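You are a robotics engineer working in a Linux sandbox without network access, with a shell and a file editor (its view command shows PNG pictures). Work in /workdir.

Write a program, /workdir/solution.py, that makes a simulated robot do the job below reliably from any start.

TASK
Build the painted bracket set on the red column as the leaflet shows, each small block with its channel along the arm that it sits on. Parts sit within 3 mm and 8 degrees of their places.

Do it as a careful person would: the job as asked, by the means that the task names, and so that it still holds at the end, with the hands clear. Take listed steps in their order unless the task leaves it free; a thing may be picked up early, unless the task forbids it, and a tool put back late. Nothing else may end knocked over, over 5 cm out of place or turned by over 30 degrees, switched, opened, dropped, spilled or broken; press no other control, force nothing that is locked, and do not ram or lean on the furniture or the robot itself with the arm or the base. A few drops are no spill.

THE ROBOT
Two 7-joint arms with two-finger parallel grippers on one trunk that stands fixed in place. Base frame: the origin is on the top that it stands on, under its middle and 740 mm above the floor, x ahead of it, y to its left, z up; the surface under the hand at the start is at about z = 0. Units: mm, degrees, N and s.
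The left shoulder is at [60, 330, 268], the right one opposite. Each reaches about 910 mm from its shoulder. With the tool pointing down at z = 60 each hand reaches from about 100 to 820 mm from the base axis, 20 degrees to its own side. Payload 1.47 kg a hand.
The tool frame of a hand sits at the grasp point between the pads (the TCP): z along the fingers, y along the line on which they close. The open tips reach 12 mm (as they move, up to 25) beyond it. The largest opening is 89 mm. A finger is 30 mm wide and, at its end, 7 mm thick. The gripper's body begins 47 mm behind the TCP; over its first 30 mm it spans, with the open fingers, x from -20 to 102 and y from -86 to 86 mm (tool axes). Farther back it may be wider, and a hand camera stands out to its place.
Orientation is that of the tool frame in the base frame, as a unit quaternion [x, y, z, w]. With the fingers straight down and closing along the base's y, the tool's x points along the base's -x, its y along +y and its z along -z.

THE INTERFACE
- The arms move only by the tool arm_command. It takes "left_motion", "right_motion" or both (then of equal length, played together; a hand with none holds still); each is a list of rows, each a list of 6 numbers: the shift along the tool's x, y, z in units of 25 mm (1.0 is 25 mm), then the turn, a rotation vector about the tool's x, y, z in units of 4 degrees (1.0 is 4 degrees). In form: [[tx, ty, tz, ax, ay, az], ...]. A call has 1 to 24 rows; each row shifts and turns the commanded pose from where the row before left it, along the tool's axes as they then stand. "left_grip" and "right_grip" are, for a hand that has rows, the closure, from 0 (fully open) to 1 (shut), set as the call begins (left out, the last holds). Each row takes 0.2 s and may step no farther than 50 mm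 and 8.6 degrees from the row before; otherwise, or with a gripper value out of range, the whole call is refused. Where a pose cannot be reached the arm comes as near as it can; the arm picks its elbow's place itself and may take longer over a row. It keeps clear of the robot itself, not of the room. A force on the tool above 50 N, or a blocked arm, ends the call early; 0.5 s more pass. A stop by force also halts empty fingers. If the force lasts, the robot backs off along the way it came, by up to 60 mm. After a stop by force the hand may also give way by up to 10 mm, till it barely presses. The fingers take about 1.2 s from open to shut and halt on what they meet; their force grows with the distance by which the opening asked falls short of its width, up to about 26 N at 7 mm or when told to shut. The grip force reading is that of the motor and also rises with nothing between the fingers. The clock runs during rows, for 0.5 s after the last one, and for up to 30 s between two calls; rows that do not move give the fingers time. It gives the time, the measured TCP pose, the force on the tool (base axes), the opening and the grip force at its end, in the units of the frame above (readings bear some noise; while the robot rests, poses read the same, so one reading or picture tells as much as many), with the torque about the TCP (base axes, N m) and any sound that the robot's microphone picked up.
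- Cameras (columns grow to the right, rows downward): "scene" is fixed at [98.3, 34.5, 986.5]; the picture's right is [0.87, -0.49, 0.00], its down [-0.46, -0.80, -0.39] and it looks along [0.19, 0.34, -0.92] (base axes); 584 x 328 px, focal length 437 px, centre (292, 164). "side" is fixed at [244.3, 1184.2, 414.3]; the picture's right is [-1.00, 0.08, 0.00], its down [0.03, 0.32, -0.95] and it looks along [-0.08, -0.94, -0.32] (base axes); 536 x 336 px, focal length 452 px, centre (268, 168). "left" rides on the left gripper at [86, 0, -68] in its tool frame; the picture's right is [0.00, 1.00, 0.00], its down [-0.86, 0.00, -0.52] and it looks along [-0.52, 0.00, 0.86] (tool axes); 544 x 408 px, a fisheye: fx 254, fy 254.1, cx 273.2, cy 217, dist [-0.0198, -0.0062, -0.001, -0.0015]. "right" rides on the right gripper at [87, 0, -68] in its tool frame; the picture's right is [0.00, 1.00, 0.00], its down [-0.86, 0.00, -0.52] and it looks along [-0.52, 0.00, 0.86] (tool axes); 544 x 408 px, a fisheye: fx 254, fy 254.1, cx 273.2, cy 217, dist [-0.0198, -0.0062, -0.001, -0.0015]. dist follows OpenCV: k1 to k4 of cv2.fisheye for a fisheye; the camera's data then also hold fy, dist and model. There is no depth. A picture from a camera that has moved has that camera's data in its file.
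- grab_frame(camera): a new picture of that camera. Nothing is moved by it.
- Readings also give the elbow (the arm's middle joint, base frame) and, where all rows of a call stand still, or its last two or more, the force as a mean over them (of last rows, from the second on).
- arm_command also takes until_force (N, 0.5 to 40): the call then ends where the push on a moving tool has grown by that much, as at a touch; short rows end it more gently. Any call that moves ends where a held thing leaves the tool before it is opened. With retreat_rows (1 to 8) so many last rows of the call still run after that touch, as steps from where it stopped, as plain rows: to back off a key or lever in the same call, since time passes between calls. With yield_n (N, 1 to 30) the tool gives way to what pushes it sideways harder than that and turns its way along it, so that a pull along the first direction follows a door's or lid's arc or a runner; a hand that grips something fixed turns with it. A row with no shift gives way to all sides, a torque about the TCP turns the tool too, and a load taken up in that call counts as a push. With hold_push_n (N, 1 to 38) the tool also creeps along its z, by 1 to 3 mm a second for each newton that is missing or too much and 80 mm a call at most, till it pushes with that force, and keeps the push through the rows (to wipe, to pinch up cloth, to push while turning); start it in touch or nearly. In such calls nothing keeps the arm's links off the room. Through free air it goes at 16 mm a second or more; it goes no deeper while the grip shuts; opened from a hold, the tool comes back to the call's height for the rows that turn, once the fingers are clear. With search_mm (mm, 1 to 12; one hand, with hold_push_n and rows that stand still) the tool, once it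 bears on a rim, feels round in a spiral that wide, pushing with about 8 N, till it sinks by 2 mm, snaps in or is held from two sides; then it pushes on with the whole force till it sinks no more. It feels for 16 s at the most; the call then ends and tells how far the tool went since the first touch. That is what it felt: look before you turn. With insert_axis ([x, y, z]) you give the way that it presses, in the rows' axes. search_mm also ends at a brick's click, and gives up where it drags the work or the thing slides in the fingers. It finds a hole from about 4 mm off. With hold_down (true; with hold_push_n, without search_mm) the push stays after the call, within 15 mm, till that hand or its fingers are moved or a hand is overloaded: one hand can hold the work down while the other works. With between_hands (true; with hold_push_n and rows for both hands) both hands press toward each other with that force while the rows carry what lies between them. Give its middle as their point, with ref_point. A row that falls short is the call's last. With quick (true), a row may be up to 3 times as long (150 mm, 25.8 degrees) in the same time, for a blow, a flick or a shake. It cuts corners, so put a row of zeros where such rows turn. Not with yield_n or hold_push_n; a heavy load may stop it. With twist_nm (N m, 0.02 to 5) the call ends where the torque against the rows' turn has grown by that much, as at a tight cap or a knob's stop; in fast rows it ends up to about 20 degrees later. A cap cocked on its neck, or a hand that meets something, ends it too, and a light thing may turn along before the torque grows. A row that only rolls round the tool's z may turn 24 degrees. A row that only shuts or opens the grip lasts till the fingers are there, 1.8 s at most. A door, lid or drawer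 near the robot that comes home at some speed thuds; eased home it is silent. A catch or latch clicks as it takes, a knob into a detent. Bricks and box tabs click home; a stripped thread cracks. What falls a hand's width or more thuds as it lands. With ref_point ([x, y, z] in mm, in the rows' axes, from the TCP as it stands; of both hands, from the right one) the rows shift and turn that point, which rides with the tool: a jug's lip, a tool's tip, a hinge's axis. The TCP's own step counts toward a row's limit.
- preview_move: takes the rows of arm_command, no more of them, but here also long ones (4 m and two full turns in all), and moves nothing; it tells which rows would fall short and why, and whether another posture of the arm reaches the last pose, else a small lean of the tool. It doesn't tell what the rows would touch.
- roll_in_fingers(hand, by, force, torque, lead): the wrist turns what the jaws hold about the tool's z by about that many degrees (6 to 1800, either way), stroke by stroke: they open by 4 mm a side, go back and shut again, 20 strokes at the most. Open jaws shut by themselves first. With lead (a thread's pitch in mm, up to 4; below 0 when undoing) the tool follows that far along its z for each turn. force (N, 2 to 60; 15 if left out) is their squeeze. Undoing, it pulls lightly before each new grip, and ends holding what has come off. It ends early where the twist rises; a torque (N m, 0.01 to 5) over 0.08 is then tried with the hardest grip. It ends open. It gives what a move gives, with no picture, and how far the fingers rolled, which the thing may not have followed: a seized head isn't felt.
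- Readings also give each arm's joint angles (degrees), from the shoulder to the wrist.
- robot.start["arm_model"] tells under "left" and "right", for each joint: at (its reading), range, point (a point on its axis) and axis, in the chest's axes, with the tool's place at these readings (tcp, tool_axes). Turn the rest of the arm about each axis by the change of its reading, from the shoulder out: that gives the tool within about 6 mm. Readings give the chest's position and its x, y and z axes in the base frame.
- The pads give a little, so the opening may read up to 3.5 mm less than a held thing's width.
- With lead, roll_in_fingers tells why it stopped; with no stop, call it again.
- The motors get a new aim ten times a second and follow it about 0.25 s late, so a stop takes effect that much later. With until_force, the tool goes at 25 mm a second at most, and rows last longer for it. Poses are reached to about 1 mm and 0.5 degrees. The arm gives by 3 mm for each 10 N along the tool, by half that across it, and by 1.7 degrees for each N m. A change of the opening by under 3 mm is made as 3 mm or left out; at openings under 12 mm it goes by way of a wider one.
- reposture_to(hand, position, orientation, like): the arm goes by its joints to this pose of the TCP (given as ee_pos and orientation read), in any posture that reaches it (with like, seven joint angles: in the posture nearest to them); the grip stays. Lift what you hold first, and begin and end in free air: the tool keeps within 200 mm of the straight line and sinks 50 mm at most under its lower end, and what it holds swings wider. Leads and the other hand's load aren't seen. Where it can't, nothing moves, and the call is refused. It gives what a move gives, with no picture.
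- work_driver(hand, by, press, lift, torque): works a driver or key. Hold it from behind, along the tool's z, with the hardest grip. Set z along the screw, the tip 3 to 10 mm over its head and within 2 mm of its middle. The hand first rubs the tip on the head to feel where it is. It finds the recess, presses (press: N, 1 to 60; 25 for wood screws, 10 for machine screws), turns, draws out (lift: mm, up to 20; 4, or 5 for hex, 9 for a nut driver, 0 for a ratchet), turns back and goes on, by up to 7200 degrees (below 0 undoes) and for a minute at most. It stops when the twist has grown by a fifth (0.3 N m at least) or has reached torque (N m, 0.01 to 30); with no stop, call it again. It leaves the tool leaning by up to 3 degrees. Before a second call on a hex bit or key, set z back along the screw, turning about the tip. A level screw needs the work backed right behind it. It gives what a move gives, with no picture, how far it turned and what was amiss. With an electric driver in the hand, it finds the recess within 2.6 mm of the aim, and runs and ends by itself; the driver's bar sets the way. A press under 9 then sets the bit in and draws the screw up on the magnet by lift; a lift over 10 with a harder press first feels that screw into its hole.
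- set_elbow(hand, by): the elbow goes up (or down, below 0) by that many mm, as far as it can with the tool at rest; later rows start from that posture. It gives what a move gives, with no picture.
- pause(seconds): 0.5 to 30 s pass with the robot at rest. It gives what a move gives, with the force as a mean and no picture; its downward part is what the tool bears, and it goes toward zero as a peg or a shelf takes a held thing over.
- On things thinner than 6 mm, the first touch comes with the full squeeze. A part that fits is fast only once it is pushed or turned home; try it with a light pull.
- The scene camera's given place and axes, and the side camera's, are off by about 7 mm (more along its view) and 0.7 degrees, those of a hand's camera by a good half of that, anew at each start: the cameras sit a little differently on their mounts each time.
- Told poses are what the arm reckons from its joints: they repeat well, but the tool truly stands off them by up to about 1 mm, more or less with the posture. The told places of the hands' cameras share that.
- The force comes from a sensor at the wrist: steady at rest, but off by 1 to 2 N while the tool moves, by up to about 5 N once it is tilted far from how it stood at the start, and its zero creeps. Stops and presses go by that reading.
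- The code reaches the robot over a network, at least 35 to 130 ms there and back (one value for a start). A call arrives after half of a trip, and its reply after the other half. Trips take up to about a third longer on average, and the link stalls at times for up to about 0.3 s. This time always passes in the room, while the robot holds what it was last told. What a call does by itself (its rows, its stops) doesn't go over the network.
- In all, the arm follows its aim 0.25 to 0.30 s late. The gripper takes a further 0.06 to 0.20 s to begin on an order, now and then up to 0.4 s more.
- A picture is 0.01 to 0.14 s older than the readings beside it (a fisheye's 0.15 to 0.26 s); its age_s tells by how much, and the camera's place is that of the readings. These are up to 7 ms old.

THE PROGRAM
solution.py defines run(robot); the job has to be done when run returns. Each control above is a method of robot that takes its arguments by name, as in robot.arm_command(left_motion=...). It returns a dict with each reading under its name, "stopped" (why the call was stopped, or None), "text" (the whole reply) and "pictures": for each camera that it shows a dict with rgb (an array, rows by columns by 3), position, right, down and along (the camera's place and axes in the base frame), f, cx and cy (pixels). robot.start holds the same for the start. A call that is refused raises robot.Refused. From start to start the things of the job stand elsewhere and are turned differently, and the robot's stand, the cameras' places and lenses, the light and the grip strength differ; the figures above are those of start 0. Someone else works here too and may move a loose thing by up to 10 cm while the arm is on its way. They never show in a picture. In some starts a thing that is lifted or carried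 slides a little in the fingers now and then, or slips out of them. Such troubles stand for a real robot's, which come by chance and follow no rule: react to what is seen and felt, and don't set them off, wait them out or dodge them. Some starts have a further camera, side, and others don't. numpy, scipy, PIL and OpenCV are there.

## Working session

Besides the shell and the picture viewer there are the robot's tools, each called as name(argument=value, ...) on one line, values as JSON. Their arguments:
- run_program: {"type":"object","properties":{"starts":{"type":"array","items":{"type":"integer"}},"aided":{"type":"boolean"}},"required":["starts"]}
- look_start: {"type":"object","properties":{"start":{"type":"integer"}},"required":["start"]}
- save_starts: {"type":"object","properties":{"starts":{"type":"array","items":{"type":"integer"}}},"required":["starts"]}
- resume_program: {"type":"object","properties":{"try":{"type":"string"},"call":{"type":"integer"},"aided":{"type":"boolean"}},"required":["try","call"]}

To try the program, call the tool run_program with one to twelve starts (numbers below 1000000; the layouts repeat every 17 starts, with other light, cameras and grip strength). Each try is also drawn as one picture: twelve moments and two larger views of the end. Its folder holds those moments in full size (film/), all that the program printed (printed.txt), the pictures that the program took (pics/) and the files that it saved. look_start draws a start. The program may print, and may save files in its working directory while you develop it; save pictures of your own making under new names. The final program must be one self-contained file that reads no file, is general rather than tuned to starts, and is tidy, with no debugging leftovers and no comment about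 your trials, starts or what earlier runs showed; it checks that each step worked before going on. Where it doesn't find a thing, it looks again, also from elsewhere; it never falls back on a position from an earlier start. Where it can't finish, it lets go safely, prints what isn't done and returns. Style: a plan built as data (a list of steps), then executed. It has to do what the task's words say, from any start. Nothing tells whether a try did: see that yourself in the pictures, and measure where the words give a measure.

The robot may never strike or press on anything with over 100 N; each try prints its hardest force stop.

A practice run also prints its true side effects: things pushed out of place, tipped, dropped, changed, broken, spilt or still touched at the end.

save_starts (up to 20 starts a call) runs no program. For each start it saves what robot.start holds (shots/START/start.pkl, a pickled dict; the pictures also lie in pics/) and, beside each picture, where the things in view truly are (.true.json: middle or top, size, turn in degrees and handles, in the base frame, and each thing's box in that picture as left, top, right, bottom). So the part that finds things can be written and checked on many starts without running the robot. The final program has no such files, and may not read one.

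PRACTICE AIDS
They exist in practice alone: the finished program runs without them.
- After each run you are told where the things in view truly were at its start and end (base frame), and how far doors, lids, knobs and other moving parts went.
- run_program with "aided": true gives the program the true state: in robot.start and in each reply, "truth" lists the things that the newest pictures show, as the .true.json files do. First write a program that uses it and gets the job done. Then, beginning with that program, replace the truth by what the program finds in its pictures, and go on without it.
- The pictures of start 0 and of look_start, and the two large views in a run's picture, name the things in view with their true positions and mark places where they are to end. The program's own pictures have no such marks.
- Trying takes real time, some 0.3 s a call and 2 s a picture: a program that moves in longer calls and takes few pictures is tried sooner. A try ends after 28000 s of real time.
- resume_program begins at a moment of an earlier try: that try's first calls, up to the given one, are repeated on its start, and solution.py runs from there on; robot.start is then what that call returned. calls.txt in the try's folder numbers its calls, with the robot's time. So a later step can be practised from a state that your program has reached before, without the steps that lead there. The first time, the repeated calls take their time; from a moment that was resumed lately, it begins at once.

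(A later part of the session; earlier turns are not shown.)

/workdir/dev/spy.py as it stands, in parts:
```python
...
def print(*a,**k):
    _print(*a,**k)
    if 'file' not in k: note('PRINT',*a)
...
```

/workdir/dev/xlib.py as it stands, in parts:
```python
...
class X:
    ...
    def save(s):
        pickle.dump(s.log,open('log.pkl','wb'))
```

run_program(starts=[502,503,504,505,506,507,508,509,510,511,512,513])

```text
start 502: the program ran to its end; ended at 1722 s after 1269 calls; force stops 0; side effects: none; picture: runs/043_start502/film.png
truly, at the start (base frame, mm): column plinth middle [317.0, -26.0, 69.0], turned -90.0 degrees; large cap block middle [452.0, -105.0, 18.0], turned -4.0 degrees; short green arm middle [212.0, 180.0, 17.0], turned -82.0 degrees; short blue arm middle [451.0, 81.0, 17.0], turned 69.0 degrees; small block middle [421.0, -25.0, 11.0], turned 149.0 degrees; small block middle [571.0, -242.0, 11.0], turned -132.0 degrees; small block middle [198.0, -181.0, 11.0], turned 53.0 degrees; small block middle [159.0, -62.0, 11.0], turned 120.0 degrees; long green arm middle [301.0, 197.0, 23.0], turned -87.0 degrees; long blue arm middle [361.0, 176.0, 23.0], turned -98.0 degrees; small block middle [500.0, -250.0, 11.0], turned 66.0 degrees; small block middle [422.0, -234.0, 11.0], turned -135.0 degrees; small block middle [343.0, -194.0, 11.0], turned 45.0 degrees; small block middle [266.0, -329.0, 11.0], turned 145.0 degrees; leaflet middle [606.0, 32.0, 133.0], turned -90.0 degrees; marble slab middle [338.0, -485.0, 89.0], turned -90.0 degrees
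truly, at the end (base frame, mm): column plinth middle [317.0, -26.0, 69.0], turned -90.0 degrees; large cap block middle [317.0, -26.0, 143.0], turned 180.0 degrees; short green arm middle [317.0, -26.0, 163.0], turned -90.0 degrees; short blue arm middle [316.0, -26.0, 163.0], turned 180.0 degrees; small block middle [317.0, 23.0, 183.0], turned 90.0 degrees; small block middle [406.0, -27.0, 221.0], turned 180.0 degrees; small block middle [366.0, -27.0, 183.0], turned 180.0 degrees; small block middle [316.0, -76.0, 183.0], turned 90.0 degrees; long green arm middle [317.0, -27.0, 195.0], turned -90.0 degrees; long blue arm middle [316.0, -26.0, 195.0], turned 180.0 degrees; small block middle [316.0, -117.0, 221.0], turned -91.0 degrees; small block middle [317.0, 63.0, 221.0], turned 90.0 degrees; small block middle [266.0, -26.0, 183.0], turned 0.0 degrees; small block middle [227.0, -26.0, 221.0], turned 0.0 degrees; carved bracket middle [244.0, -545.0, 46.0], turned -180.0 degrees; carved bracket middle [244.0, -505.0, 46.0], turned -180.0 degrees
Setback at the long green arm: the long green arm does not sit in the fingers as it should
Setback at the long blue arm: the right arm did not arrive: stopped in row 5 (right hand): the held thing left the tool; the commanded pose is now the measured one
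The bracket set is built.

start 503: the program ran to its end; ended at 1156 s after 890 calls; force stops 0; side effects: none; picture: runs/043_start503/film.png
truly, at the start (base frame, mm): column plinth middle [277.0, -17.0, 69.0], turned 101.0 degrees; large cap block middle [221.0, -199.0, 18.0], turned -170.0 degrees; short green arm middle [442.0, -12.0, 17.0], turned -39.0 degrees; short blue arm middle [457.0, 194.0, 17.0], turned -122.0 degrees; small block middle [278.0, -284.0, 11.0], turned -42.0 degrees; small block middle [94.0, 39.0, 11.0], turned -123.0 degrees; small block middle [110.0, -118.0, 11.0], turned 116.0 degrees; small block middle [110.0, -20.0, 11.0], turned 63.0 degrees; long green arm middle [191.0, 154.0, 23.0], turned -7.0 degrees; long blue arm middle [358.0, 184.0, 23.0], turned -103.0 degrees; small block middle [320.0, -340.0, 11.0], turned -93.0 degrees; small block middle [484.0, -133.0, 11.0], turned 86.0 degrees; small block middle [342.0, -161.0, 11.0], turned 56.0 degrees; small block middle [468.0, -207.0, 11.0], turned -119.0 degrees; leaflet middle [626.0, -23.0, 133.0], turned -90.0 degrees; carved bracket middle [244.0, -425.0, 46.0], turned 180.0 degrees
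truly, at the end (base frame, mm): column plinth middle [277.0, -17.0, 69.0], turned 101.0 degrees; large cap block middle [278.0, -17.0, 143.0], turned -79.0 degrees; short green arm middle [278.0, -17.0, 163.0], turned 100.0 degrees; short blue arm middle [278.0, -17.0, 163.0], turned -169.0 degrees; small block middle [294.0, -105.0, 221.0], turned -79.0 degrees; small block middle [229.0, -26.0, 183.0], turned -170.0 degrees; small block middle [327.0, -8.0, 183.0], turned -170.0 degrees; small block middle [287.0, -65.0, 183.0], turned -80.0 degrees; long green arm middle [278.0, -16.0, 195.0], turned -80.0 degrees; long blue arm middle [277.0, -17.0, 195.0], turned -170.0 degrees; small block middle [366.0, -1.0, 221.0], turned 11.0 degrees; small block middle [262.0, 72.0, 221.0], turned -80.0 degrees; small block middle [269.0, 33.0, 183.0], turned 100.0 degrees; small block middle [189.0, -33.0, 221.0], turned 11.0 degrees; carved bracket middle [244.0, -545.0, 46.0], turned 180.0 degrees; carved bracket middle [244.0, -505.0, 46.0], turned 180.0 degrees
The bracket set is built.

start 504: the program ran to its end; ended at 1124 s after 894 calls; force stops 0; side effects: none; picture: runs/043_start504/film.png
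truly, at the start (base frame, mm): column plinth middle [282.0, 394.0, 69.0], turned -94.0 degrees; large cap block middle [383.0, 256.0, 18.0], turned -102.0 degrees; short green arm middle [153.0, 632.0, 17.0], turned 145.0 degrees; short blue arm middle [418.0, 647.0, 17.0], turned -81.0 degrees; small block middle [432.0, 397.0, 11.0], turned -99.0 degrees; small block middle [109.0, 428.0, 11.0], turned -83.0 degrees; small block middle [410.0, 71.0, 11.0], turned 97.0 degrees; small block middle [410.0, 160.0, 11.0], turned -38.0 degrees; long green arm middle [174.0, 529.0, 23.0], turned 15.0 degrees; long blue arm middle [331.0, 634.0, 23.0], turned -100.0 degrees; small block middle [107.0, 196.0, 11.0], turned -92.0 degrees; small block middle [232.0, 198.0, 11.0], turned -67.0 degrees; small block middle [466.0, 273.0, 11.0], turned 43.0 degrees; small block middle [166.0, 216.0, 11.0], turned -111.0 degrees; marble slab middle [338.0, -85.0, 89.0], turned -90.0 degrees; carved panel middle [292.0, -85.0, 25.0], turned -90.0 degrees
truly, at the end (base frame, mm): column plinth middle [282.0, 394.0, 69.0], turned -94.0 degrees; large cap block middle [282.0, 394.0, 143.0], turned -4.0 degrees; short green arm middle [282.0, 395.0, 163.0], turned -94.0 degrees; short blue arm middle [282.0, 394.0, 163.0], turned -3.0 degrees; small block middle [286.0, 445.0, 183.0], turned 86.0 degrees; small block middle [279.0, 345.0, 183.0], turned 86.0 degrees; small block middle [373.0, 390.0, 221.0], turned 177.0 degrees; small block middle [193.0, 400.0, 222.0], turned -4.0 degrees; long green arm middle [283.0, 395.0, 195.0], turned 86.0 degrees; long blue arm middle [283.0, 395.0, 195.0], turned -3.0 degrees; small block middle [277.0, 306.0, 221.0], turned 86.0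 degrees; small block middle [233.0, 397.0, 183.0], turned -3.0 degrees; small block middle [289.0, 485.0, 222.0], turned -94.0 degrees; small block middle [332.0, 392.0, 183.0], turned 177.0 degrees; grooved post middle [225.0, -533.0, 9.0], turned 87.0 degrees; grooved post middle [286.0, -533.0, 9.0], turned 93.0 degrees
The bracket set is built.

start 505: the program ran to its end; ended at 1549 s after 1156 calls; force stops 0; side effects: none; picture: runs/043_start505/film.png
truly, at the start (base frame, mm): column plinth middle [274.0, 9.0, 69.0], turned 113.0 degrees; large cap block middle [350.0, -194.0, 18.0], turned -63.0 degrees; short green arm middle [310.0, 250.0, 17.0], turned -90.0 degrees; short blue arm middle [419.0, 204.0, 17.0], turned -64.0 degrees; small block middle [210.0, 160.0, 11.0], turned 73.0 degrees; small block middle [570.0, -320.0, 11.0], turned 68.0 degrees; small block middle [447.0, -281.0, 11.0], turned 58.0 degrees; small block middle [441.0, -220.0, 11.0], turned -147.0 degrees; long green arm middle [114.0, 72.0, 23.0], turned -73.0 degrees; long blue arm middle [438.0, 14.0, 23.0], turned 73.0 degrees; small block middle [371.0, -289.0, 11.0], turned 136.0 degrees; small block middle [84.0, -227.0, 11.0], turned 176.0 degrees; small block middle [221.0, -118.0, 11.0], turned -14.0 degrees; small block middle [224.0, -251.0, 11.0], turned 84.0 degrees; marble slab middle [338.0, -485.0, 89.0], turned -90.0 degrees; carved bracket middle [244.0, -425.0, 46.0], turned -180.0 degrees
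truly, at the end (base frame, mm): column plinth middle [274.0, 9.0, 69.0], turned 113.0 degrees; large cap block middle [274.0, 9.0, 143.0], turned 23.0 degrees; short green arm middle [274.0, 10.0, 163.0], turned 113.0 degrees; short blue arm middle [274.0, 9.0, 163.0], turned 23.0 degrees; small block middle [293.0, -36.0, 183.0], turned 112.0 degrees; small block middle [357.0, 44.0, 221.0], turned 22.0 degrees; small block middle [191.0, -24.0, 221.0], turned 22.0 degrees; small block middle [320.0, 28.0, 183.0], turned -158.0 degrees; long green arm middle [274.0, 10.0, 195.0], turned 112.0 degrees; long blue arm middle [274.0, 9.0, 195.0], turned 22.0 degrees; small block middle [240.0, 93.0, 221.0], turned 112.0 degrees; small block middle [308.0, -74.0, 221.0], turned 113.0 degrees; small block middle [255.0, 56.0, 183.0], turned -68.0 degrees; small block middle [228.0, -10.0, 183.0], turned 22.0 degrees; carved bracket middle [244.0, -545.0, 46.0], turned -180.0 degrees; carved bracket middle [244.0, -505.0, 46.0], turned -180.0 degrees
Setback at the cap block: the small block is no longer in its place
Setback at the long blue arm: the left arm did not arrive: stopped in row 3 (left hand): the held thing left the tool; the commanded pose is now the measured one
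The bracket set is built.

start 506: the program ran to its end; ended at 1254 s after 924 calls; force stops 0; side effects: none; picture: runs/043_start506/film.png
truly, at the start (base frame, mm): column plinth middle [333.0, 15.0, 69.0], turned -6.0 degrees; large cap block middle [342.0, -115.0, 18.0], turned 53.0 degrees; short green arm middle [76.0, 117.0, 17.0], turned -72.0 degrees; short blue arm middle [459.0, 321.0, 17.0], turned 128.0 degrees; small block middle [411.0, -206.0, 11.0], turned -12.0 degrees; small block middle [170.0, -186.0, 11.0], turned 68.0 degrees; small block middle [212.0, -320.0, 11.0], turned -67.0 degrees; small block middle [377.0, -279.0, 11.0], turned -115.0 degrees; long green arm middle [182.0, 9.0, 23.0], turned 66.0 degrees; long blue arm middle [304.0, 262.0, 23.0], turned 145.0 degrees; small block middle [232.0, -201.0, 11.0], turned 32.0 degrees; small block middle [453.0, 106.0, 11.0], turned -30.0 degrees; small block middle [386.0, -346.0, 11.0], turned 157.0 degrees; small block middle [472.0, -298.0, 11.0], turned 139.0 degrees; leaflet middle [602.0, 0.0, 133.0], turned -90.0 degrees; marble slab middle [338.0, -485.0, 89.0], turned -90.0 degrees
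truly, at the end (base frame, mm): column plinth middle [333.0, 15.0, 69.0], turned -6.0 degrees; large cap block middle [333.0, 15.0, 143.0], turned 84.0 degrees; short green arm middle [333.0, 15.0, 163.0], turned -96.0 degrees; short blue arm middle [333.0, 15.0, 163.0], turned 174.0 degrees; small block middle [327.0, -35.0, 183.0], turned -96.0 degrees; small block middle [382.0, 10.0, 183.0], turned -6.0 degrees; small block middle [243.0, 25.0, 221.0], turned -7.0 degrees; small block middle [343.0, 105.0, 221.0], turned -96.0 degrees; long green arm middle [333.0, 16.0, 195.0], turned 84.0 degrees; long blue arm middle [333.0, 15.0, 195.0], turned -6.0 degrees; small block middle [283.0, 21.0, 183.0], turned 174.0 degrees; small block middle [338.0, 65.0, 183.0], turned -96.0 degrees; small block middle [422.0, 5.0, 222.0], turned 174.0 degrees; small block middle [323.0, -74.0, 221.0], turned 84.0 degrees; carved bracket middle [244.0, -545.0, 46.0], turned -180.0 degrees; carved bracket middle [244.0, -505.0, 46.0], turned -180.0 degrees
The bracket set is built.

start 507: the program ran to its end; ended at 1988 s after 1461 calls; force stops 0; side effects: none; picture: runs/043_start507/film.png
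truly, at the start (base frame, mm): column plinth middle [375.0, 150.0, 69.0], turned -133.0 degrees; large cap block middle [154.0, -1.0, 18.0], turned -126.0 degrees; short green arm middle [314.0, 405.0, 17.0], turned -87.0 degrees; short blue arm middle [345.0, 298.0, 17.0], turned -169.0 degrees; small block middle [255.0, -23.0, 11.0], turned 92.0 degrees; small block middle [118.0, -161.0, 11.0], turned -66.0 degrees; small block middle [324.0, -146.0, 11.0], turned 169.0 degrees; small block middle [445.0, 354.0, 11.0], turned 176.0 degrees; long green arm middle [188.0, 261.0, 23.0], turned 60.0 degrees; long blue arm middle [367.0, 509.0, 23.0], turned -7.0 degrees; small block middle [153.0, 126.0, 11.0], turned -90.0 degrees; small block middle [421.0, -46.0, 11.0], turned 146.0 degrees; small block middle [492.0, -140.0, 11.0], turned -98.0 degrees; small block middle [151.0, -80.0, 11.0], turned 71.0 degrees; leaflet middle [609.0, 205.0, 133.0], turned -88.0 degrees; marble slab middle [338.0, -285.0, 89.0], turned -90.0 degrees
truly, at the end (base frame, mm): column plinth middle [375.0, 150.0, 69.0], turned -133.0 degrees; large cap block middle [375.0, 150.0, 143.0], turned -132.0 degrees; short green arm middle [375.0, 150.0, 163.0], turned 48.0 degrees; short blue arm middle [375.0, 150.0, 163.0], turned 137.0 degrees; small block middle [342.0, 113.0, 183.0], turned -132.0 degrees; small block middle [442.0, 89.0, 221.0], turned -44.0 degrees; small block middle [436.0, 217.0, 221.0], turned 47.0 degrees; small block middle [339.0, 184.0, 183.0], turned 137.0 degrees; long green arm middle [375.0, 150.0, 195.0], turned 48.0 degrees; long blue arm middle [375.0, 150.0, 195.0], turned 137.0 degrees; small block middle [412.0, 116.0, 183.0], turned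 137.0 degrees; small block middle [409.0, 187.0, 183.0], turned 48.0 degrees; small block middle [315.0, 84.0, 221.0], turned 48.0 degrees; small block middle [310.0, 211.0, 221.0], turned -43.0 degrees; grooved post middle [225.0, -733.0, 9.0], turned 87.0 degrees; grooved post middle [286.0, -733.0, 9.0], turned 93.0 degrees
Setback at the short blue arm: the right arm did not arrive: stopped in row 5 (right hand): the held thing left the tool; the commanded pose is now the measured one
Setback at the lower block 4: the lower block 4 does not sit in its place
Setback at the upper block 2: the upper block 2 does not sit in its place
The bracket set is built.

start 508: the program ran to its end; ended at 1169 s after 922 calls; force stops 0; side effects: none; picture: runs/043_start508/film.png
truly, at the start (base frame, mm): column plinth middle [328.0, 400.0, 69.0], turned -90.0 degrees; large cap block middle [376.0, 236.0, 18.0], turned -153.0 degrees; short green arm middle [465.0, 704.0, 17.0], turned -100.0 degrees; short blue arm middle [24.0, 519.0, 17.0], turned 97.0 degrees; small block middle [431.0, 442.0, 11.0], turned -72.0 degrees; small block middle [474.0, 43.0, 11.0], turned -54.0 degrees; small block middle [289.0, 297.0, 11.0], turned 80.0 degrees; small block middle [207.0, 364.0, 11.0], turned 114.0 degrees; long green arm middle [223.0, 512.0, 23.0], turned -95.0 degrees; long blue arm middle [345.0, 584.0, 23.0], turned -122.0 degrees; small block middle [236.0, 235.0, 11.0], turned 174.0 degrees; small block middle [146.0, 165.0, 11.0], turned 15.0 degrees; small block middle [295.0, 87.0, 11.0], turned 142.0 degrees; small block middle [301.0, 172.0, 11.0], turned -32.0 degrees; marble slab middle [338.0, -85.0, 89.0], turned -90.0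 degrees; carved bracket middle [244.0, -25.0, 46.0], turned 180.0 degrees
truly, at the end (base frame, mm): column plinth middle [328.0, 400.0, 69.0], turned -90.0 degrees; large cap block middle [328.0, 400.0, 143.0], turned 180.0 degrees; short green arm middle [328.0, 400.0, 163.0], turned -90.0 degrees; short blue arm middle [328.0, 400.0, 163.0], turned 0.0 degrees; small block middle [328.0, 350.0, 183.0], turned -90.0 degrees; small block middle [418.0, 400.0, 221.0], turned 0.0 degrees; small block middle [328.0, 450.0, 183.0], turned 90.0 degrees; small block middle [329.0, 490.0, 221.0], turned 89.0 degrees; long green arm middle [328.0, 400.0, 195.0], turned -90.0 degrees; long blue arm middle [328.0, 400.0, 195.0], turned -180.0 degrees; small block middle [278.0, 400.0, 183.0], turned -180.0 degrees; small block middle [328.0, 310.0, 221.0], turned 91.0 degrees; small block middle [238.0, 400.0, 221.0], turned -179.0 degrees; small block middle [378.0, 400.0, 183.0], turned 0.0 degrees; grooved post middle [225.0, -533.0, 9.0], turned 87.0 degrees; grooved post middle [286.0, -533.0, 9.0], turned 93.0 degrees
The bracket set is built.

start 509: the program ran to its end; ended at 1699 s after 1214 calls; force stops 0; side effects: none; picture: runs/043_start509/film.png
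truly, at the start (base frame, mm): column plinth middle [328.0, 350.0, 69.0], turned -90.0 degrees; large cap block middle [399.0, 45.0, 18.0], turned 2.0 degrees; short green arm middle [290.0, 588.0, 17.0], turned -92.0 degrees; short blue arm middle [442.0, 466.0, 17.0], turned 89.0 degrees; small block middle [321.0, 467.0, 11.0], turned -105.0 degrees; small block middle [183.0, 265.0, 11.0], turned 90.0 degrees; small block middle [190.0, 392.0, 11.0], turned -101.0 degrees; small block middle [451.0, -41.0, 11.0], turned -75.0 degrees; long green arm middle [161.0, 524.0, 23.0], turned -32.0 degrees; long blue arm middle [384.0, 536.0, 23.0], turned -86.0 degrees; small block middle [316.0, 184.0, 11.0], turned -19.0 degrees; small block middle [435.0, 297.0, 11.0], turned -81.0 degrees; small block middle [349.0, 246.0, 11.0], turned 171.0 degrees; small block middle [232.0, 48.0, 11.0], turned -6.0 degrees; marble slab middle [338.0, -135.0, 89.0], turned -90.0 degrees; carved bracket middle [244.0, -75.0, 46.0], turned 180.0 degrees
truly, at the end (base frame, mm): column plinth middle [328.0, 350.0, 69.0], turned -90.0 degrees; large cap block middle [328.0, 350.0, 143.0], turned 90.0 degrees; short green arm middle [328.0, 350.0, 163.0], turned -90.0 degrees; short blue arm middle [328.0, 350.0, 163.0], turned -180.0 degrees; small block middle [329.0, 260.0, 221.0], turned 90.0 degrees; small block middle [378.0, 350.0, 183.0], turned 0.0 degrees; small block middle [329.0, 300.0, 183.0], turned -90.0 degrees; small block middle [418.0, 350.0, 221.0], turned 0.0 degrees; long green arm middle [329.0, 350.0, 195.0], turned -90.0 degrees; long blue arm middle [328.0, 350.0, 195.0], turned 0.0 degrees; small block middle [278.0, 350.0, 183.0], turned 0.0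 degrees; small block middle [329.0, 440.0, 221.0], turned -90.0 degrees; small block middle [328.0, 400.0, 183.0], turned -90.0 degrees; small block middle [238.0, 350.0, 222.0], turned 0.0 degrees; grooved post middle [225.0, -583.0, 9.0], turned 87.0 degrees; grooved post middle [286.0, -583.0, 9.0], turned 93.0 degrees
Setback at the cap block: the cap block is no longer in its place
Setback at the long green arm: the long green arm cannot be gripped that way
Setback at the upper block 4: the left arm did not arrive: stopped (left hand): the held thing left the tool; the commanded pose is now the measured one
The bracket set is built.

start 510: the program ran to its end; ended at 1153 s after 870 calls; force stops 0; side effects: none; picture: runs/043_start510/film.png
truly, at the start (base frame, mm): column plinth middle [328.0, 400.0, 69.0], turned -90.0 degrees; large cap block middle [395.0, 194.0, 18.0], turned -87.0 degrees; short green arm middle [453.0, 441.0, 17.0], turned -69.0 degrees; short blue arm middle [390.0, 550.0, 17.0], turned 95.0 degrees; small block middle [395.0, 257.0, 11.0], turned -81.0 degrees; small block middle [166.0, 129.0, 11.0], turned -93.0 degrees; small block middle [293.0, 259.0, 11.0], turned 43.0 degrees; small block middle [222.0, 112.0, 11.0], turned -45.0 degrees; long green arm middle [136.0, 506.0, 23.0], turned 61.0 degrees; long blue arm middle [168.0, 644.0, 23.0], turned 175.0 degrees; small block middle [192.0, 333.0, 11.0], turned 178.0 degrees; small block middle [320.0, 191.0, 11.0], turned 45.0 degrees; small block middle [288.0, 103.0, 11.0], turned 100.0 degrees; small block middle [469.0, 161.0, 11.0], turned 6.0 degrees; marble slab middle [338.0, -85.0, 89.0], turned -90.0 degrees; carved bracket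 middle [244.0, -25.0, 46.0], turned -180.0 degrees
truly, at the end (base frame, mm): column plinth middle [328.0, 400.0, 69.0], turned -90.0 degrees; large cap block middle [328.0, 400.0, 143.0], turned -90.0 degrees; short green arm middle [328.0, 400.0, 163.0], turned -90.0 degrees; short blue arm middle [328.0, 400.0, 163.0], turned 180.0 degrees; small block middle [328.0, 350.0, 183.0], turned -90.0 degrees; small block middle [238.0, 400.0, 221.0], turned 180.0 degrees; small block middle [328.0, 450.0, 183.0], turned 90.0 degrees; small block middle [328.0, 310.0, 221.0], turned -90.0 degrees; long green arm middle [328.0, 400.0, 195.0], turned 90.0 degrees; long blue arm middle [328.0, 400.0, 195.0], turned 180.0 degrees; small block middle [418.0, 400.0, 221.0], turned 0.0 degrees; small block middle [278.0, 400.0, 183.0], turned 0.0 degrees; small block middle [328.0, 490.0, 221.0], turned 90.0 degrees; small block middle [378.0, 400.0, 183.0], turned 0.0 degrees; grooved post middle [225.0, -533.0, 9.0], turned 87.0 degrees; grooved post middle [286.0, -533.0, 9.0], turned 93.0 degrees
The bracket set is built.

start 511: the program ran to its end; ended at 1133 s after 859 calls; force stops 0; side effects: none; picture: runs/043_start511/film.png
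truly, at the start (base frame, mm): column plinth middle [324.0, 486.0, 69.0], turned -92.0 degrees; large cap block middle [355.0, 337.0, 18.0], turned 56.0 degrees; short green arm middle [209.0, 447.0, 17.0], turned 76.0 degrees; short blue arm middle [442.0, 679.0, 17.0], turned 43.0 degrees; small block middle [432.0, 532.0, 11.0], turned -112.0 degrees; small block middle [378.0, 255.0, 11.0], turned 123.0 degrees; small block middle [123.0, 464.0, 11.0], turned 155.0 degrees; small block middle [119.0, 178.0, 11.0], turned 122.0 degrees; long green arm middle [135.0, 628.0, 23.0], turned 138.0 degrees; long blue arm middle [331.0, 776.0, 23.0], turned -96.0 degrees; small block middle [430.0, 370.0, 11.0], turned 106.0 degrees; small block middle [143.0, 252.0, 11.0], turned 77.0 degrees; small block middle [376.0, 197.0, 11.0], turned -94.0 degrees; small block middle [474.0, 199.0, 11.0], turned 2.0 degrees; marble slab middle [338.0, 15.0, 89.0], turned -90.0 degrees; carved bracket middle [244.0, 75.0, 46.0], turned -180.0 degrees
truly, at the end (base frame, mm): column plinth middle [324.0, 486.0, 69.0], turned -92.0 degrees; large cap block middle [324.0, 486.0, 143.0], turned -2.0 degrees; short green arm middle [324.0, 486.0, 163.0], turned 88.0 degrees; short blue arm middle [324.0, 486.0, 163.0], turned -2.0 degrees; small block middle [322.0, 436.0, 183.0], turned 88.0 degrees; small block middle [274.0, 488.0, 183.0], turned 178.0 degrees; small block middle [328.0, 576.0, 221.0], turned 87.0 degrees; small block middle [413.0, 482.0, 221.0], turned -2.0 degrees; long green arm middle [324.0, 486.0, 195.0], turned 88.0 degrees; long blue arm middle [324.0, 486.0, 195.0], turned -2.0 degrees; small block middle [326.0, 536.0, 183.0], turned 88.0 degrees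; small block middle [321.0, 396.0, 222.0], turned 87.0 degrees; small block middle [375.0, 484.0, 183.0], turned 178.0 degrees; small block middle [234.0, 490.0, 222.0], turned -2.0 degrees; grooved post middle [225.0, -433.0, 9.0], turned 87.0 degrees
The bracket set is built.

start 512: the program ran to its end; ended at 1195 s after 895 calls; force stops 0; side effects: none; picture: runs/043_start512/film.png
truly, at the start (base frame, mm): column plinth middle [324.0, 66.0, 69.0], turned -15.0 degrees; large cap block middle [153.0, -139.0, 18.0], turned -4.0 degrees; short green arm middle [377.0, 291.0, 17.0], turned -90.0 degrees; short blue arm middle [203.0, 154.0, 17.0], turned -92.0 degrees; small block middle [210.0, 34.0, 11.0], turned -80.0 degrees; small block middle [473.0, 128.0, 11.0], turned 10.0 degrees; small block middle [440.0, 15.0, 11.0], turned -74.0 degrees; small block middle [114.0, 158.0, 11.0], turned -177.0 degrees; long green arm middle [234.0, 357.0, 23.0], turned 90.0 degrees; long blue arm middle [511.0, 418.0, 23.0], turned 26.0 degrees; small block middle [354.0, -218.0, 11.0], turned 144.0 degrees; small block middle [121.0, 32.0, 11.0], turned 160.0 degrees; small block middle [317.0, 231.0, 11.0], turned -177.0 degrees; small block middle [472.0, -108.0, 11.0], turned -173.0 degrees; leaflet middle [607.0, 104.0, 133.0], turned -91.0 degrees
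truly, at the end (base frame, mm): column plinth middle [324.0, 66.0, 69.0], turned -15.0 degrees; large cap block middle [324.0, 66.0, 143.0], turned -105.0 degrees; short green arm middle [325.0, 66.0, 163.0], turned -105.0 degrees; short blue arm middle [324.0, 66.0, 163.0], turned -15.0 degrees; small block middle [338.0, 114.0, 183.0], turned 75.0 degrees; small block middle [312.0, 17.0, 183.0], turned 75.0 degrees; small block middle [373.0, 53.0, 183.0], turned -15.0 degrees; small block middle [238.0, 90.0, 221.0], turned 166.0 degrees; long green arm middle [325.0, 66.0, 195.0], turned 75.0 degrees; long blue arm middle [324.0, 66.0, 195.0], turned 165.0 degrees; small block middle [411.0, 42.0, 221.0], turned 165.0 degrees; small block middle [349.0, 152.0, 221.0], turned 75.0 degrees; small block middle [276.0, 79.0, 183.0], turned 165.0 degrees; small block middle [301.0, -21.0, 221.0], turned 75.0 degrees; screen stand middle [288.0, -620.0, 14.0], turned -90.0 degrees; carved bracket middle [244.0, -445.0, 46.0], turned -180.0 degrees
The bracket set is built.

start 513: the program ran to its end; ended at 1162 s after 883 calls; force stops 0; side effects: none; picture: runs/043_start513/film.png
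truly, at the start (base frame, mm): column plinth middle [408.0, -78.0, 69.0], turned -168.0 degrees; large cap block middle [254.0, 19.0, 18.0], turned 57.0 degrees; short green arm middle [164.0, 179.0, 17.0], turned 106.0 degrees; short blue arm middle [418.0, 179.0, 17.0], turned 73.0 degrees; small block middle [155.0, 69.0, 11.0], turned -111.0 degrees; small block middle [304.0, -340.0, 11.0], turned -169.0 degrees; small block middle [262.0, -82.0, 11.0], turned 110.0 degrees; small block middle [245.0, -173.0, 11.0], turned -59.0 degrees; long green arm middle [271.0, 210.0, 23.0], turned 74.0 degrees; long blue arm middle [353.0, 203.0, 23.0], turned -89.0 degrees; small block middle [203.0, -73.0, 11.0], turned 39.0 degrees; small block middle [339.0, -247.0, 11.0], turned 64.0 degrees; small block middle [107.0, -11.0, 11.0], turned 145.0 degrees; small block middle [444.0, -235.0, 11.0], turned 19.0 degrees; leaflet middle [612.0, 1.0, 133.0], turned -90.0 degrees; marble slab middle [338.0, -485.0, 89.0], turned -90.0 degrees
truly, at the end (base frame, mm): column plinth middle [408.0, -78.0, 69.0], turned -168.0 degrees; large cap block middle [408.0, -78.0, 143.0], turned 12.0 degrees; short green arm middle [408.0, -77.0, 163.0], turned 102.0 degrees; short blue arm middle [408.0, -78.0, 163.0], turned 12.0 degrees; small block middle [320.0, -96.0, 221.0], turned -168.0 degrees; small block middle [427.0, -165.0, 221.0], turned -78.0 degrees; small block middle [398.0, -28.0, 183.0], turned 102.0 degrees; small block middle [457.0, -67.0, 183.0], turned -168.0 degrees; long green arm middle [408.0, -77.0, 195.0], turned 102.0 degrees; long blue arm middle [408.0, -77.0, 195.0], turned -168.0 degrees; small block middle [390.0, 11.0, 221.0], turned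 102.0 degrees; small block middle [359.0, -88.0, 183.0], turned -168.0 degrees; small block middle [496.0, -58.0, 221.0], turned 12.0 degrees; small block middle [419.0, -126.0, 183.0], turned -78.0 degrees; carved bracket middle [244.0, -545.0, 46.0], turned -180.0 degrees; carved bracket middle [244.0, -505.0, 46.0], turned -180.0 degrees
The bracket set is built.
```

```bash
cd /workdir; cat dev/ends.py; cat > dev/ends043.txt <<'E'
502;317 -26 69 -90;317 -26 143 180;317 -26 163 -90;316 -26 163 180;317 23 183 90;406 -27 221 180;366 -27 183 180;316 -76 183 90;317 -27 195 -90;316 -26 195 180;316 -117 221 -91;317 63 221 90;266 -26 183 0;227 -26 221 0
503;277 -17 69 101;278 -17 143 -79;278 -17 163 100;278 -17 163 -169;294 -105 221 -79;229 -26 183 -170;327 -8 183 -170;287 -65 183 -80;278 -16 195 -80;277 -17 195 -170;366 -1 221 11;262 72 221 -80;269 33 183 100;189 -33 221 11
504;282 394 69 -94;282 394 143 -4;282 395 163 -94;282 394 163 -3;286 445 183 86;279 345 183 86;373 390 221 177;193 400 222 -4;283 395 195 86;283 395 195 -3;277 306 221 86;233 397 183 -3;289 485 222 -94;332 392 183 177
505;274 9 69 113;274 9 143 23;274 10 163 113;274 9 163 23;293 -36 183 112;357 44 221 22;191 -24 221 22;320 28 183 -158;274 10 195 112;274 9 195 22;240 93 221 112;308 -74 221 113;255 56 183 -68;228 -10 183 22
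506;333 15 69 -6;333 15 143 84;333 15 163 -96;333 15 163 174;327 -35 183 -96;382 10 183 -6;243 25 221 -7;343 105 221 -96;333 16 195 84;333 15 195 -6;283 21 183 174;338 65 183 -96;422 5 222 174;323 -74 221 84
507;375 150 69 -133;375 150 143 -132;375 150 163 48;375 150 163 137;342 113 183 -132;442 89 221 -44;436 217 221 47;339 184 183 137;375 150 195 48;375 150 195 137;412 116 183 137;409 187 183 48;315 84 221 48;310 211 221 -43
508;328 400 69 -90;328 400 143 180;328 400 163 -90;328 400 163 0;328 350 183 -90;418 400 221 0;328 450 183 90;329 490 221 89;328 400 195 -90;328 400 195 -180;278 400 183 -180;328 310 221 91;238 400 221 -179;378 400 183 0
509;328 350 69 -90;328 350 143 90;328 350 163 -90;328 350 163 -180;329 260 221 90;378 350 183 0;329 300 183 -90;418 350 221 0;329 350 195 -90;328 350 195 0;278 350 183 0;329 440 221 -90;328 400 183 -90;238 350 222 0
510;328 400 69 -90;328 400 143 -90;328 400 163 -90;328 400 163 180;328 350 183 -90;238 400 221 180;328 450 183 90;328 310 221 -90;328 400 195 90;328 400 195 180;418 400 221 0;278 400 183 0;328 490 221 90;378 400 183 0
511;324 486 69 -92;324 486 143 -2;324 486 163 88;324 486 163 -2;322 436 183 88;274 488 183 178;328 576 221 87;413 482 221 -2;324 486 195 88;324 486 195 -2;326 536 183 88;321 396 222 87;375 484 183 178;234 490 222 -2
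512;324 66 69 -15;324 66 143 -105;325 66 163 -105;324 66 163 -15;338 114 183 75;312 17 183 75;373 53 183 -15;238 90 221 166;325 66 195 75;324 66 195 165;411 42 221 165;349 152 221 75;276 79 183 165;301 -21 221 75
513;408 -78 69 -168;408 -78 143 12;408 -77 163 102;408 -78 163 12;320 -96 221 -168;427 -165 221 -78;398 -28 183 102;457 -67 183 -168;408 -77 195 102;408 -77 195 -168;390 11 221 102;359 -88 183 -168;496 -58 221 12;419 -126 183 -78
E
OMP_NUM_THREADS=1 python dev/ends.py dev/ends043.txt; ls runs/043_start502/film; python - <<'E'
from PIL import Image, ImageDraw
import glob
ims=[]
for s in range(502,514):
    im=Image.open(f'/workdir/runs/043_start{s}/film.png'); print(s,im.size) if s==502 else None
E
cmp solution.py dev/final_043.py && cmp solution.py runs/043_start513/solution.py && echo same
```

```text
"""ends.py FILE: errors of end places (rounded figures of the run's reply) in the plinth's frame"""
import sys,numpy as np
for line in open(sys.argv[1]):
    if not line.strip(): continue
    name,*items=line.strip().split(';'); P=[np.array(i.split(),float) for i in items]
    x,y,_,a=P[0]; out=[]; worst=0; yaws=[]
    for p in P[1:]:
        r={143:0,163:0,195:0,196:0,183:50,221:90,222:90}[int(p[2])]; d=complex(p[0]-x,p[1]-y)*np.exp(-1j*np.radians(a))
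        e=min(abs(d-r*1j**k) for k in range(4)); yaw=(p[3]-a+45)%90-45; yaws.append(yaw); out.append(e)
    print(name,'n',len(out),'worst mm %.1f'%max(out),'worst deg %.0f'%np.abs(yaws).max(),np.round(out,1))
502 n 13 worst mm 1.4 worst deg 1 [0.  0.  1.  1.  1.4 1.4 1.  1.  1.  1.4 1.  1.  0. ]
503 n 13 worst mm 2.3 worst deg 1 [1.  1.  1.  0.4 1.2 1.1 1.2 1.4 0.  1.3 2.3 1.8 1.2]
504 n 13 worst mm 2.6 worst deg 1 [0.  1.  0.  1.2 1.  2.6 0.8 1.4 1.4 2.2 1.  1.4 1.5]
505 n 13 worst mm 2.2 worst deg 1 [0.  1.  0.  1.2 0.2 2.2 0.5 1.  0.  1.6 1.2 1.1 0.5]
506 n 13 worst mm 1.0 worst deg 1 [0.  0.  0.  0.8 0.8 0.8 0.8 1.  0.  0.8 0.4 0.8 0.8]
507 n 13 worst mm 1.4 worst deg 1 [0.  0.  0.  1.2 1.2 1.2 0.6 0.  0.  0.4 0.4 1.4 0.9]
508 n 13 worst mm 1.0 worst deg 1 [0. 0. 0. 0. 0. 0. 1. 0. 0. 0. 0. 0. 0.]
509 n 13 worst mm 1.0 worst deg 0 [0. 0. 0. 1. 0. 1. 0. 1. 0. 0. 1. 0. 0.]
510 n 13 worst mm 0.0 worst deg 0 [0. 0. 0. 0. 0. 0. 0. 0. 0. 0. 0. 0. 0.]
511 n 13 worst mm 1.3 worst deg 1 [0.  0.  0.  0.3 0.3 0.9 1.3 0.  0.  0.3 0.2 1.1 0.9]
512 n 13 worst mm 1.9 worst deg 1 [0.  1.  0.  1.1 1.2 0.7 1.2 1.  0.  0.7 1.9 0.3 0.3]
513 n 13 worst mm 1.3 worst deg 0 [0.  1.  0.  0.7 1.1 1.2 0.6 1.  1.  1.2 0.4 1.3 1.1]
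00_0s.png
01_46s.png
02_82s.png
03_154s.png
04_268s.png
05_427s.png
06_585s.png
07_799s.png
08_986s.png
09_1214s.png
10_1416s.png
11_1722s.png
502 (1280, 1000)
same
```

View /workdir/runs/043_start507/film.png

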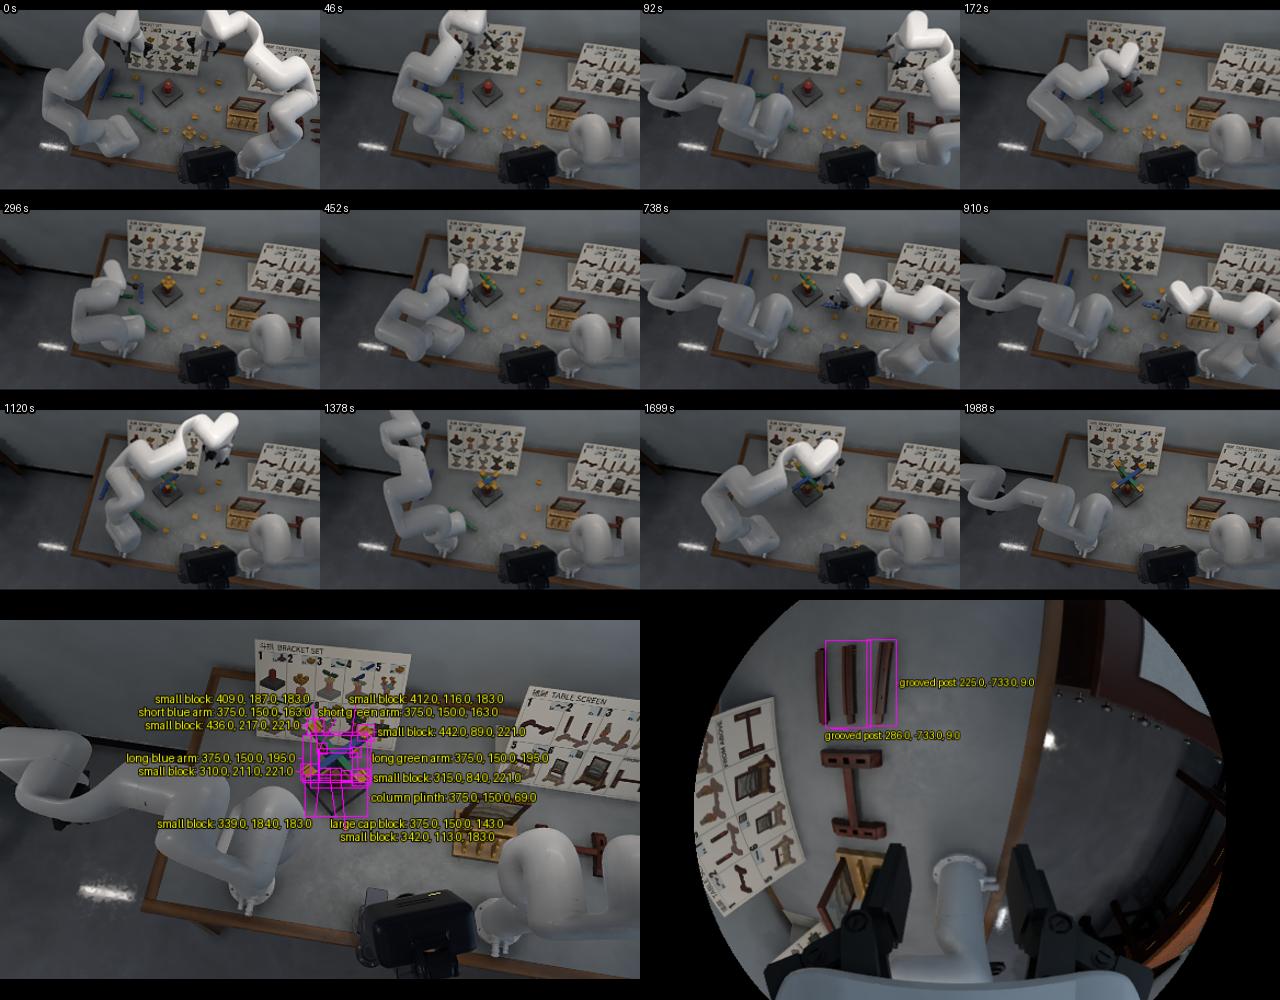

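```bash
cd /workdir; python - <<'E'
import numpy as np, glob
from PIL import Image, ImageDraw
for line in open('dev/ends043.txt'):
    name,*items=line.strip().split(';'); P=[np.array(i.split(),float) for i in items]; x,y=P[0][:2]
    B=[p for p in P[1:] if p[2] in (183,221,222)]
    off=[(p[3]-np.degrees(np.arctan2(p[1]-y,p[0]-x))+90)%180-90 for p in B]
    sg,sb=P[2],P[3]; lg,lb=[p for p in P if p[2]==195]
    w=lambda a:(a+90)%180-90
    print(name,len(B),'blocks, channel against arm worst %.1f deg'%np.abs(off).max(),'| green long-short %.0f, blue long-short %.0f, blue-green %.0f'%(w(lg[3]-sg[3]),w(lb[3]-sb[3]),abs(w(sb[3]-sg[3]))))
ims=[]
for s in range(502,514):
    f=sorted(glob.glob(f'runs/043_start{s}/film/*.png'))[-1]; im=Image.open(f).convert('RGB')
    im=im.resize((480,int(480*im.height/im.width)),Image.LANCZOS).point(lambda v:min(255,int(v*1.4))); ImageDraw.Draw(im).text((4,4),str(s),fill='yellow'); ims.append(im)
w,h=ims[0].size; M=Image.new('RGB',(3*w,4*h))
for i,im in enumerate(ims): M.paste(im,(i%3*w,i//3*h))
M.save('v/ends043.png')
E
```

```text
502 8 blocks, channel against arm worst 1.2 deg | green long-short 0, blue long-short 0, blue-green 90
503 8 blocks, channel against arm worst 1.8 deg | green long-short 0, blue long-short -1, blue-green 89
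504 8 blocks, channel against arm worst 0.7 deg | green long-short 0, blue long-short 0, blue-green 89
505 8 blocks, channel against arm worst 0.9 deg | green long-short -1, blue long-short -1, blue-green 90
506 8 blocks, channel against arm worst 0.8 deg | green long-short 0, blue long-short 0, blue-green 90
507 8 blocks, channel against arm worst 1.7 deg | green long-short 0, blue long-short 0, blue-green 89
508 8 blocks, channel against arm worst 1.0 deg | green long-short 0, blue long-short 0, blue-green 90
509 8 blocks, channel against arm worst 1.1 deg | green long-short 0, blue long-short 0, blue-green 90
510 8 blocks, channel against arm worst 0.0 deg | green long-short 0, blue long-short 0, blue-green 90
511 8 blocks, channel against arm worst 1.1 deg | green long-short 0, blue long-short 0, blue-green 90
512 8 blocks, channel against arm worst 1.6 deg | green long-short 0, blue long-short 0, blue-green 90
513 8 blocks, channel against arm worst 0.9 deg | green long-short 0, blue long-short 0, blue-green 90
```

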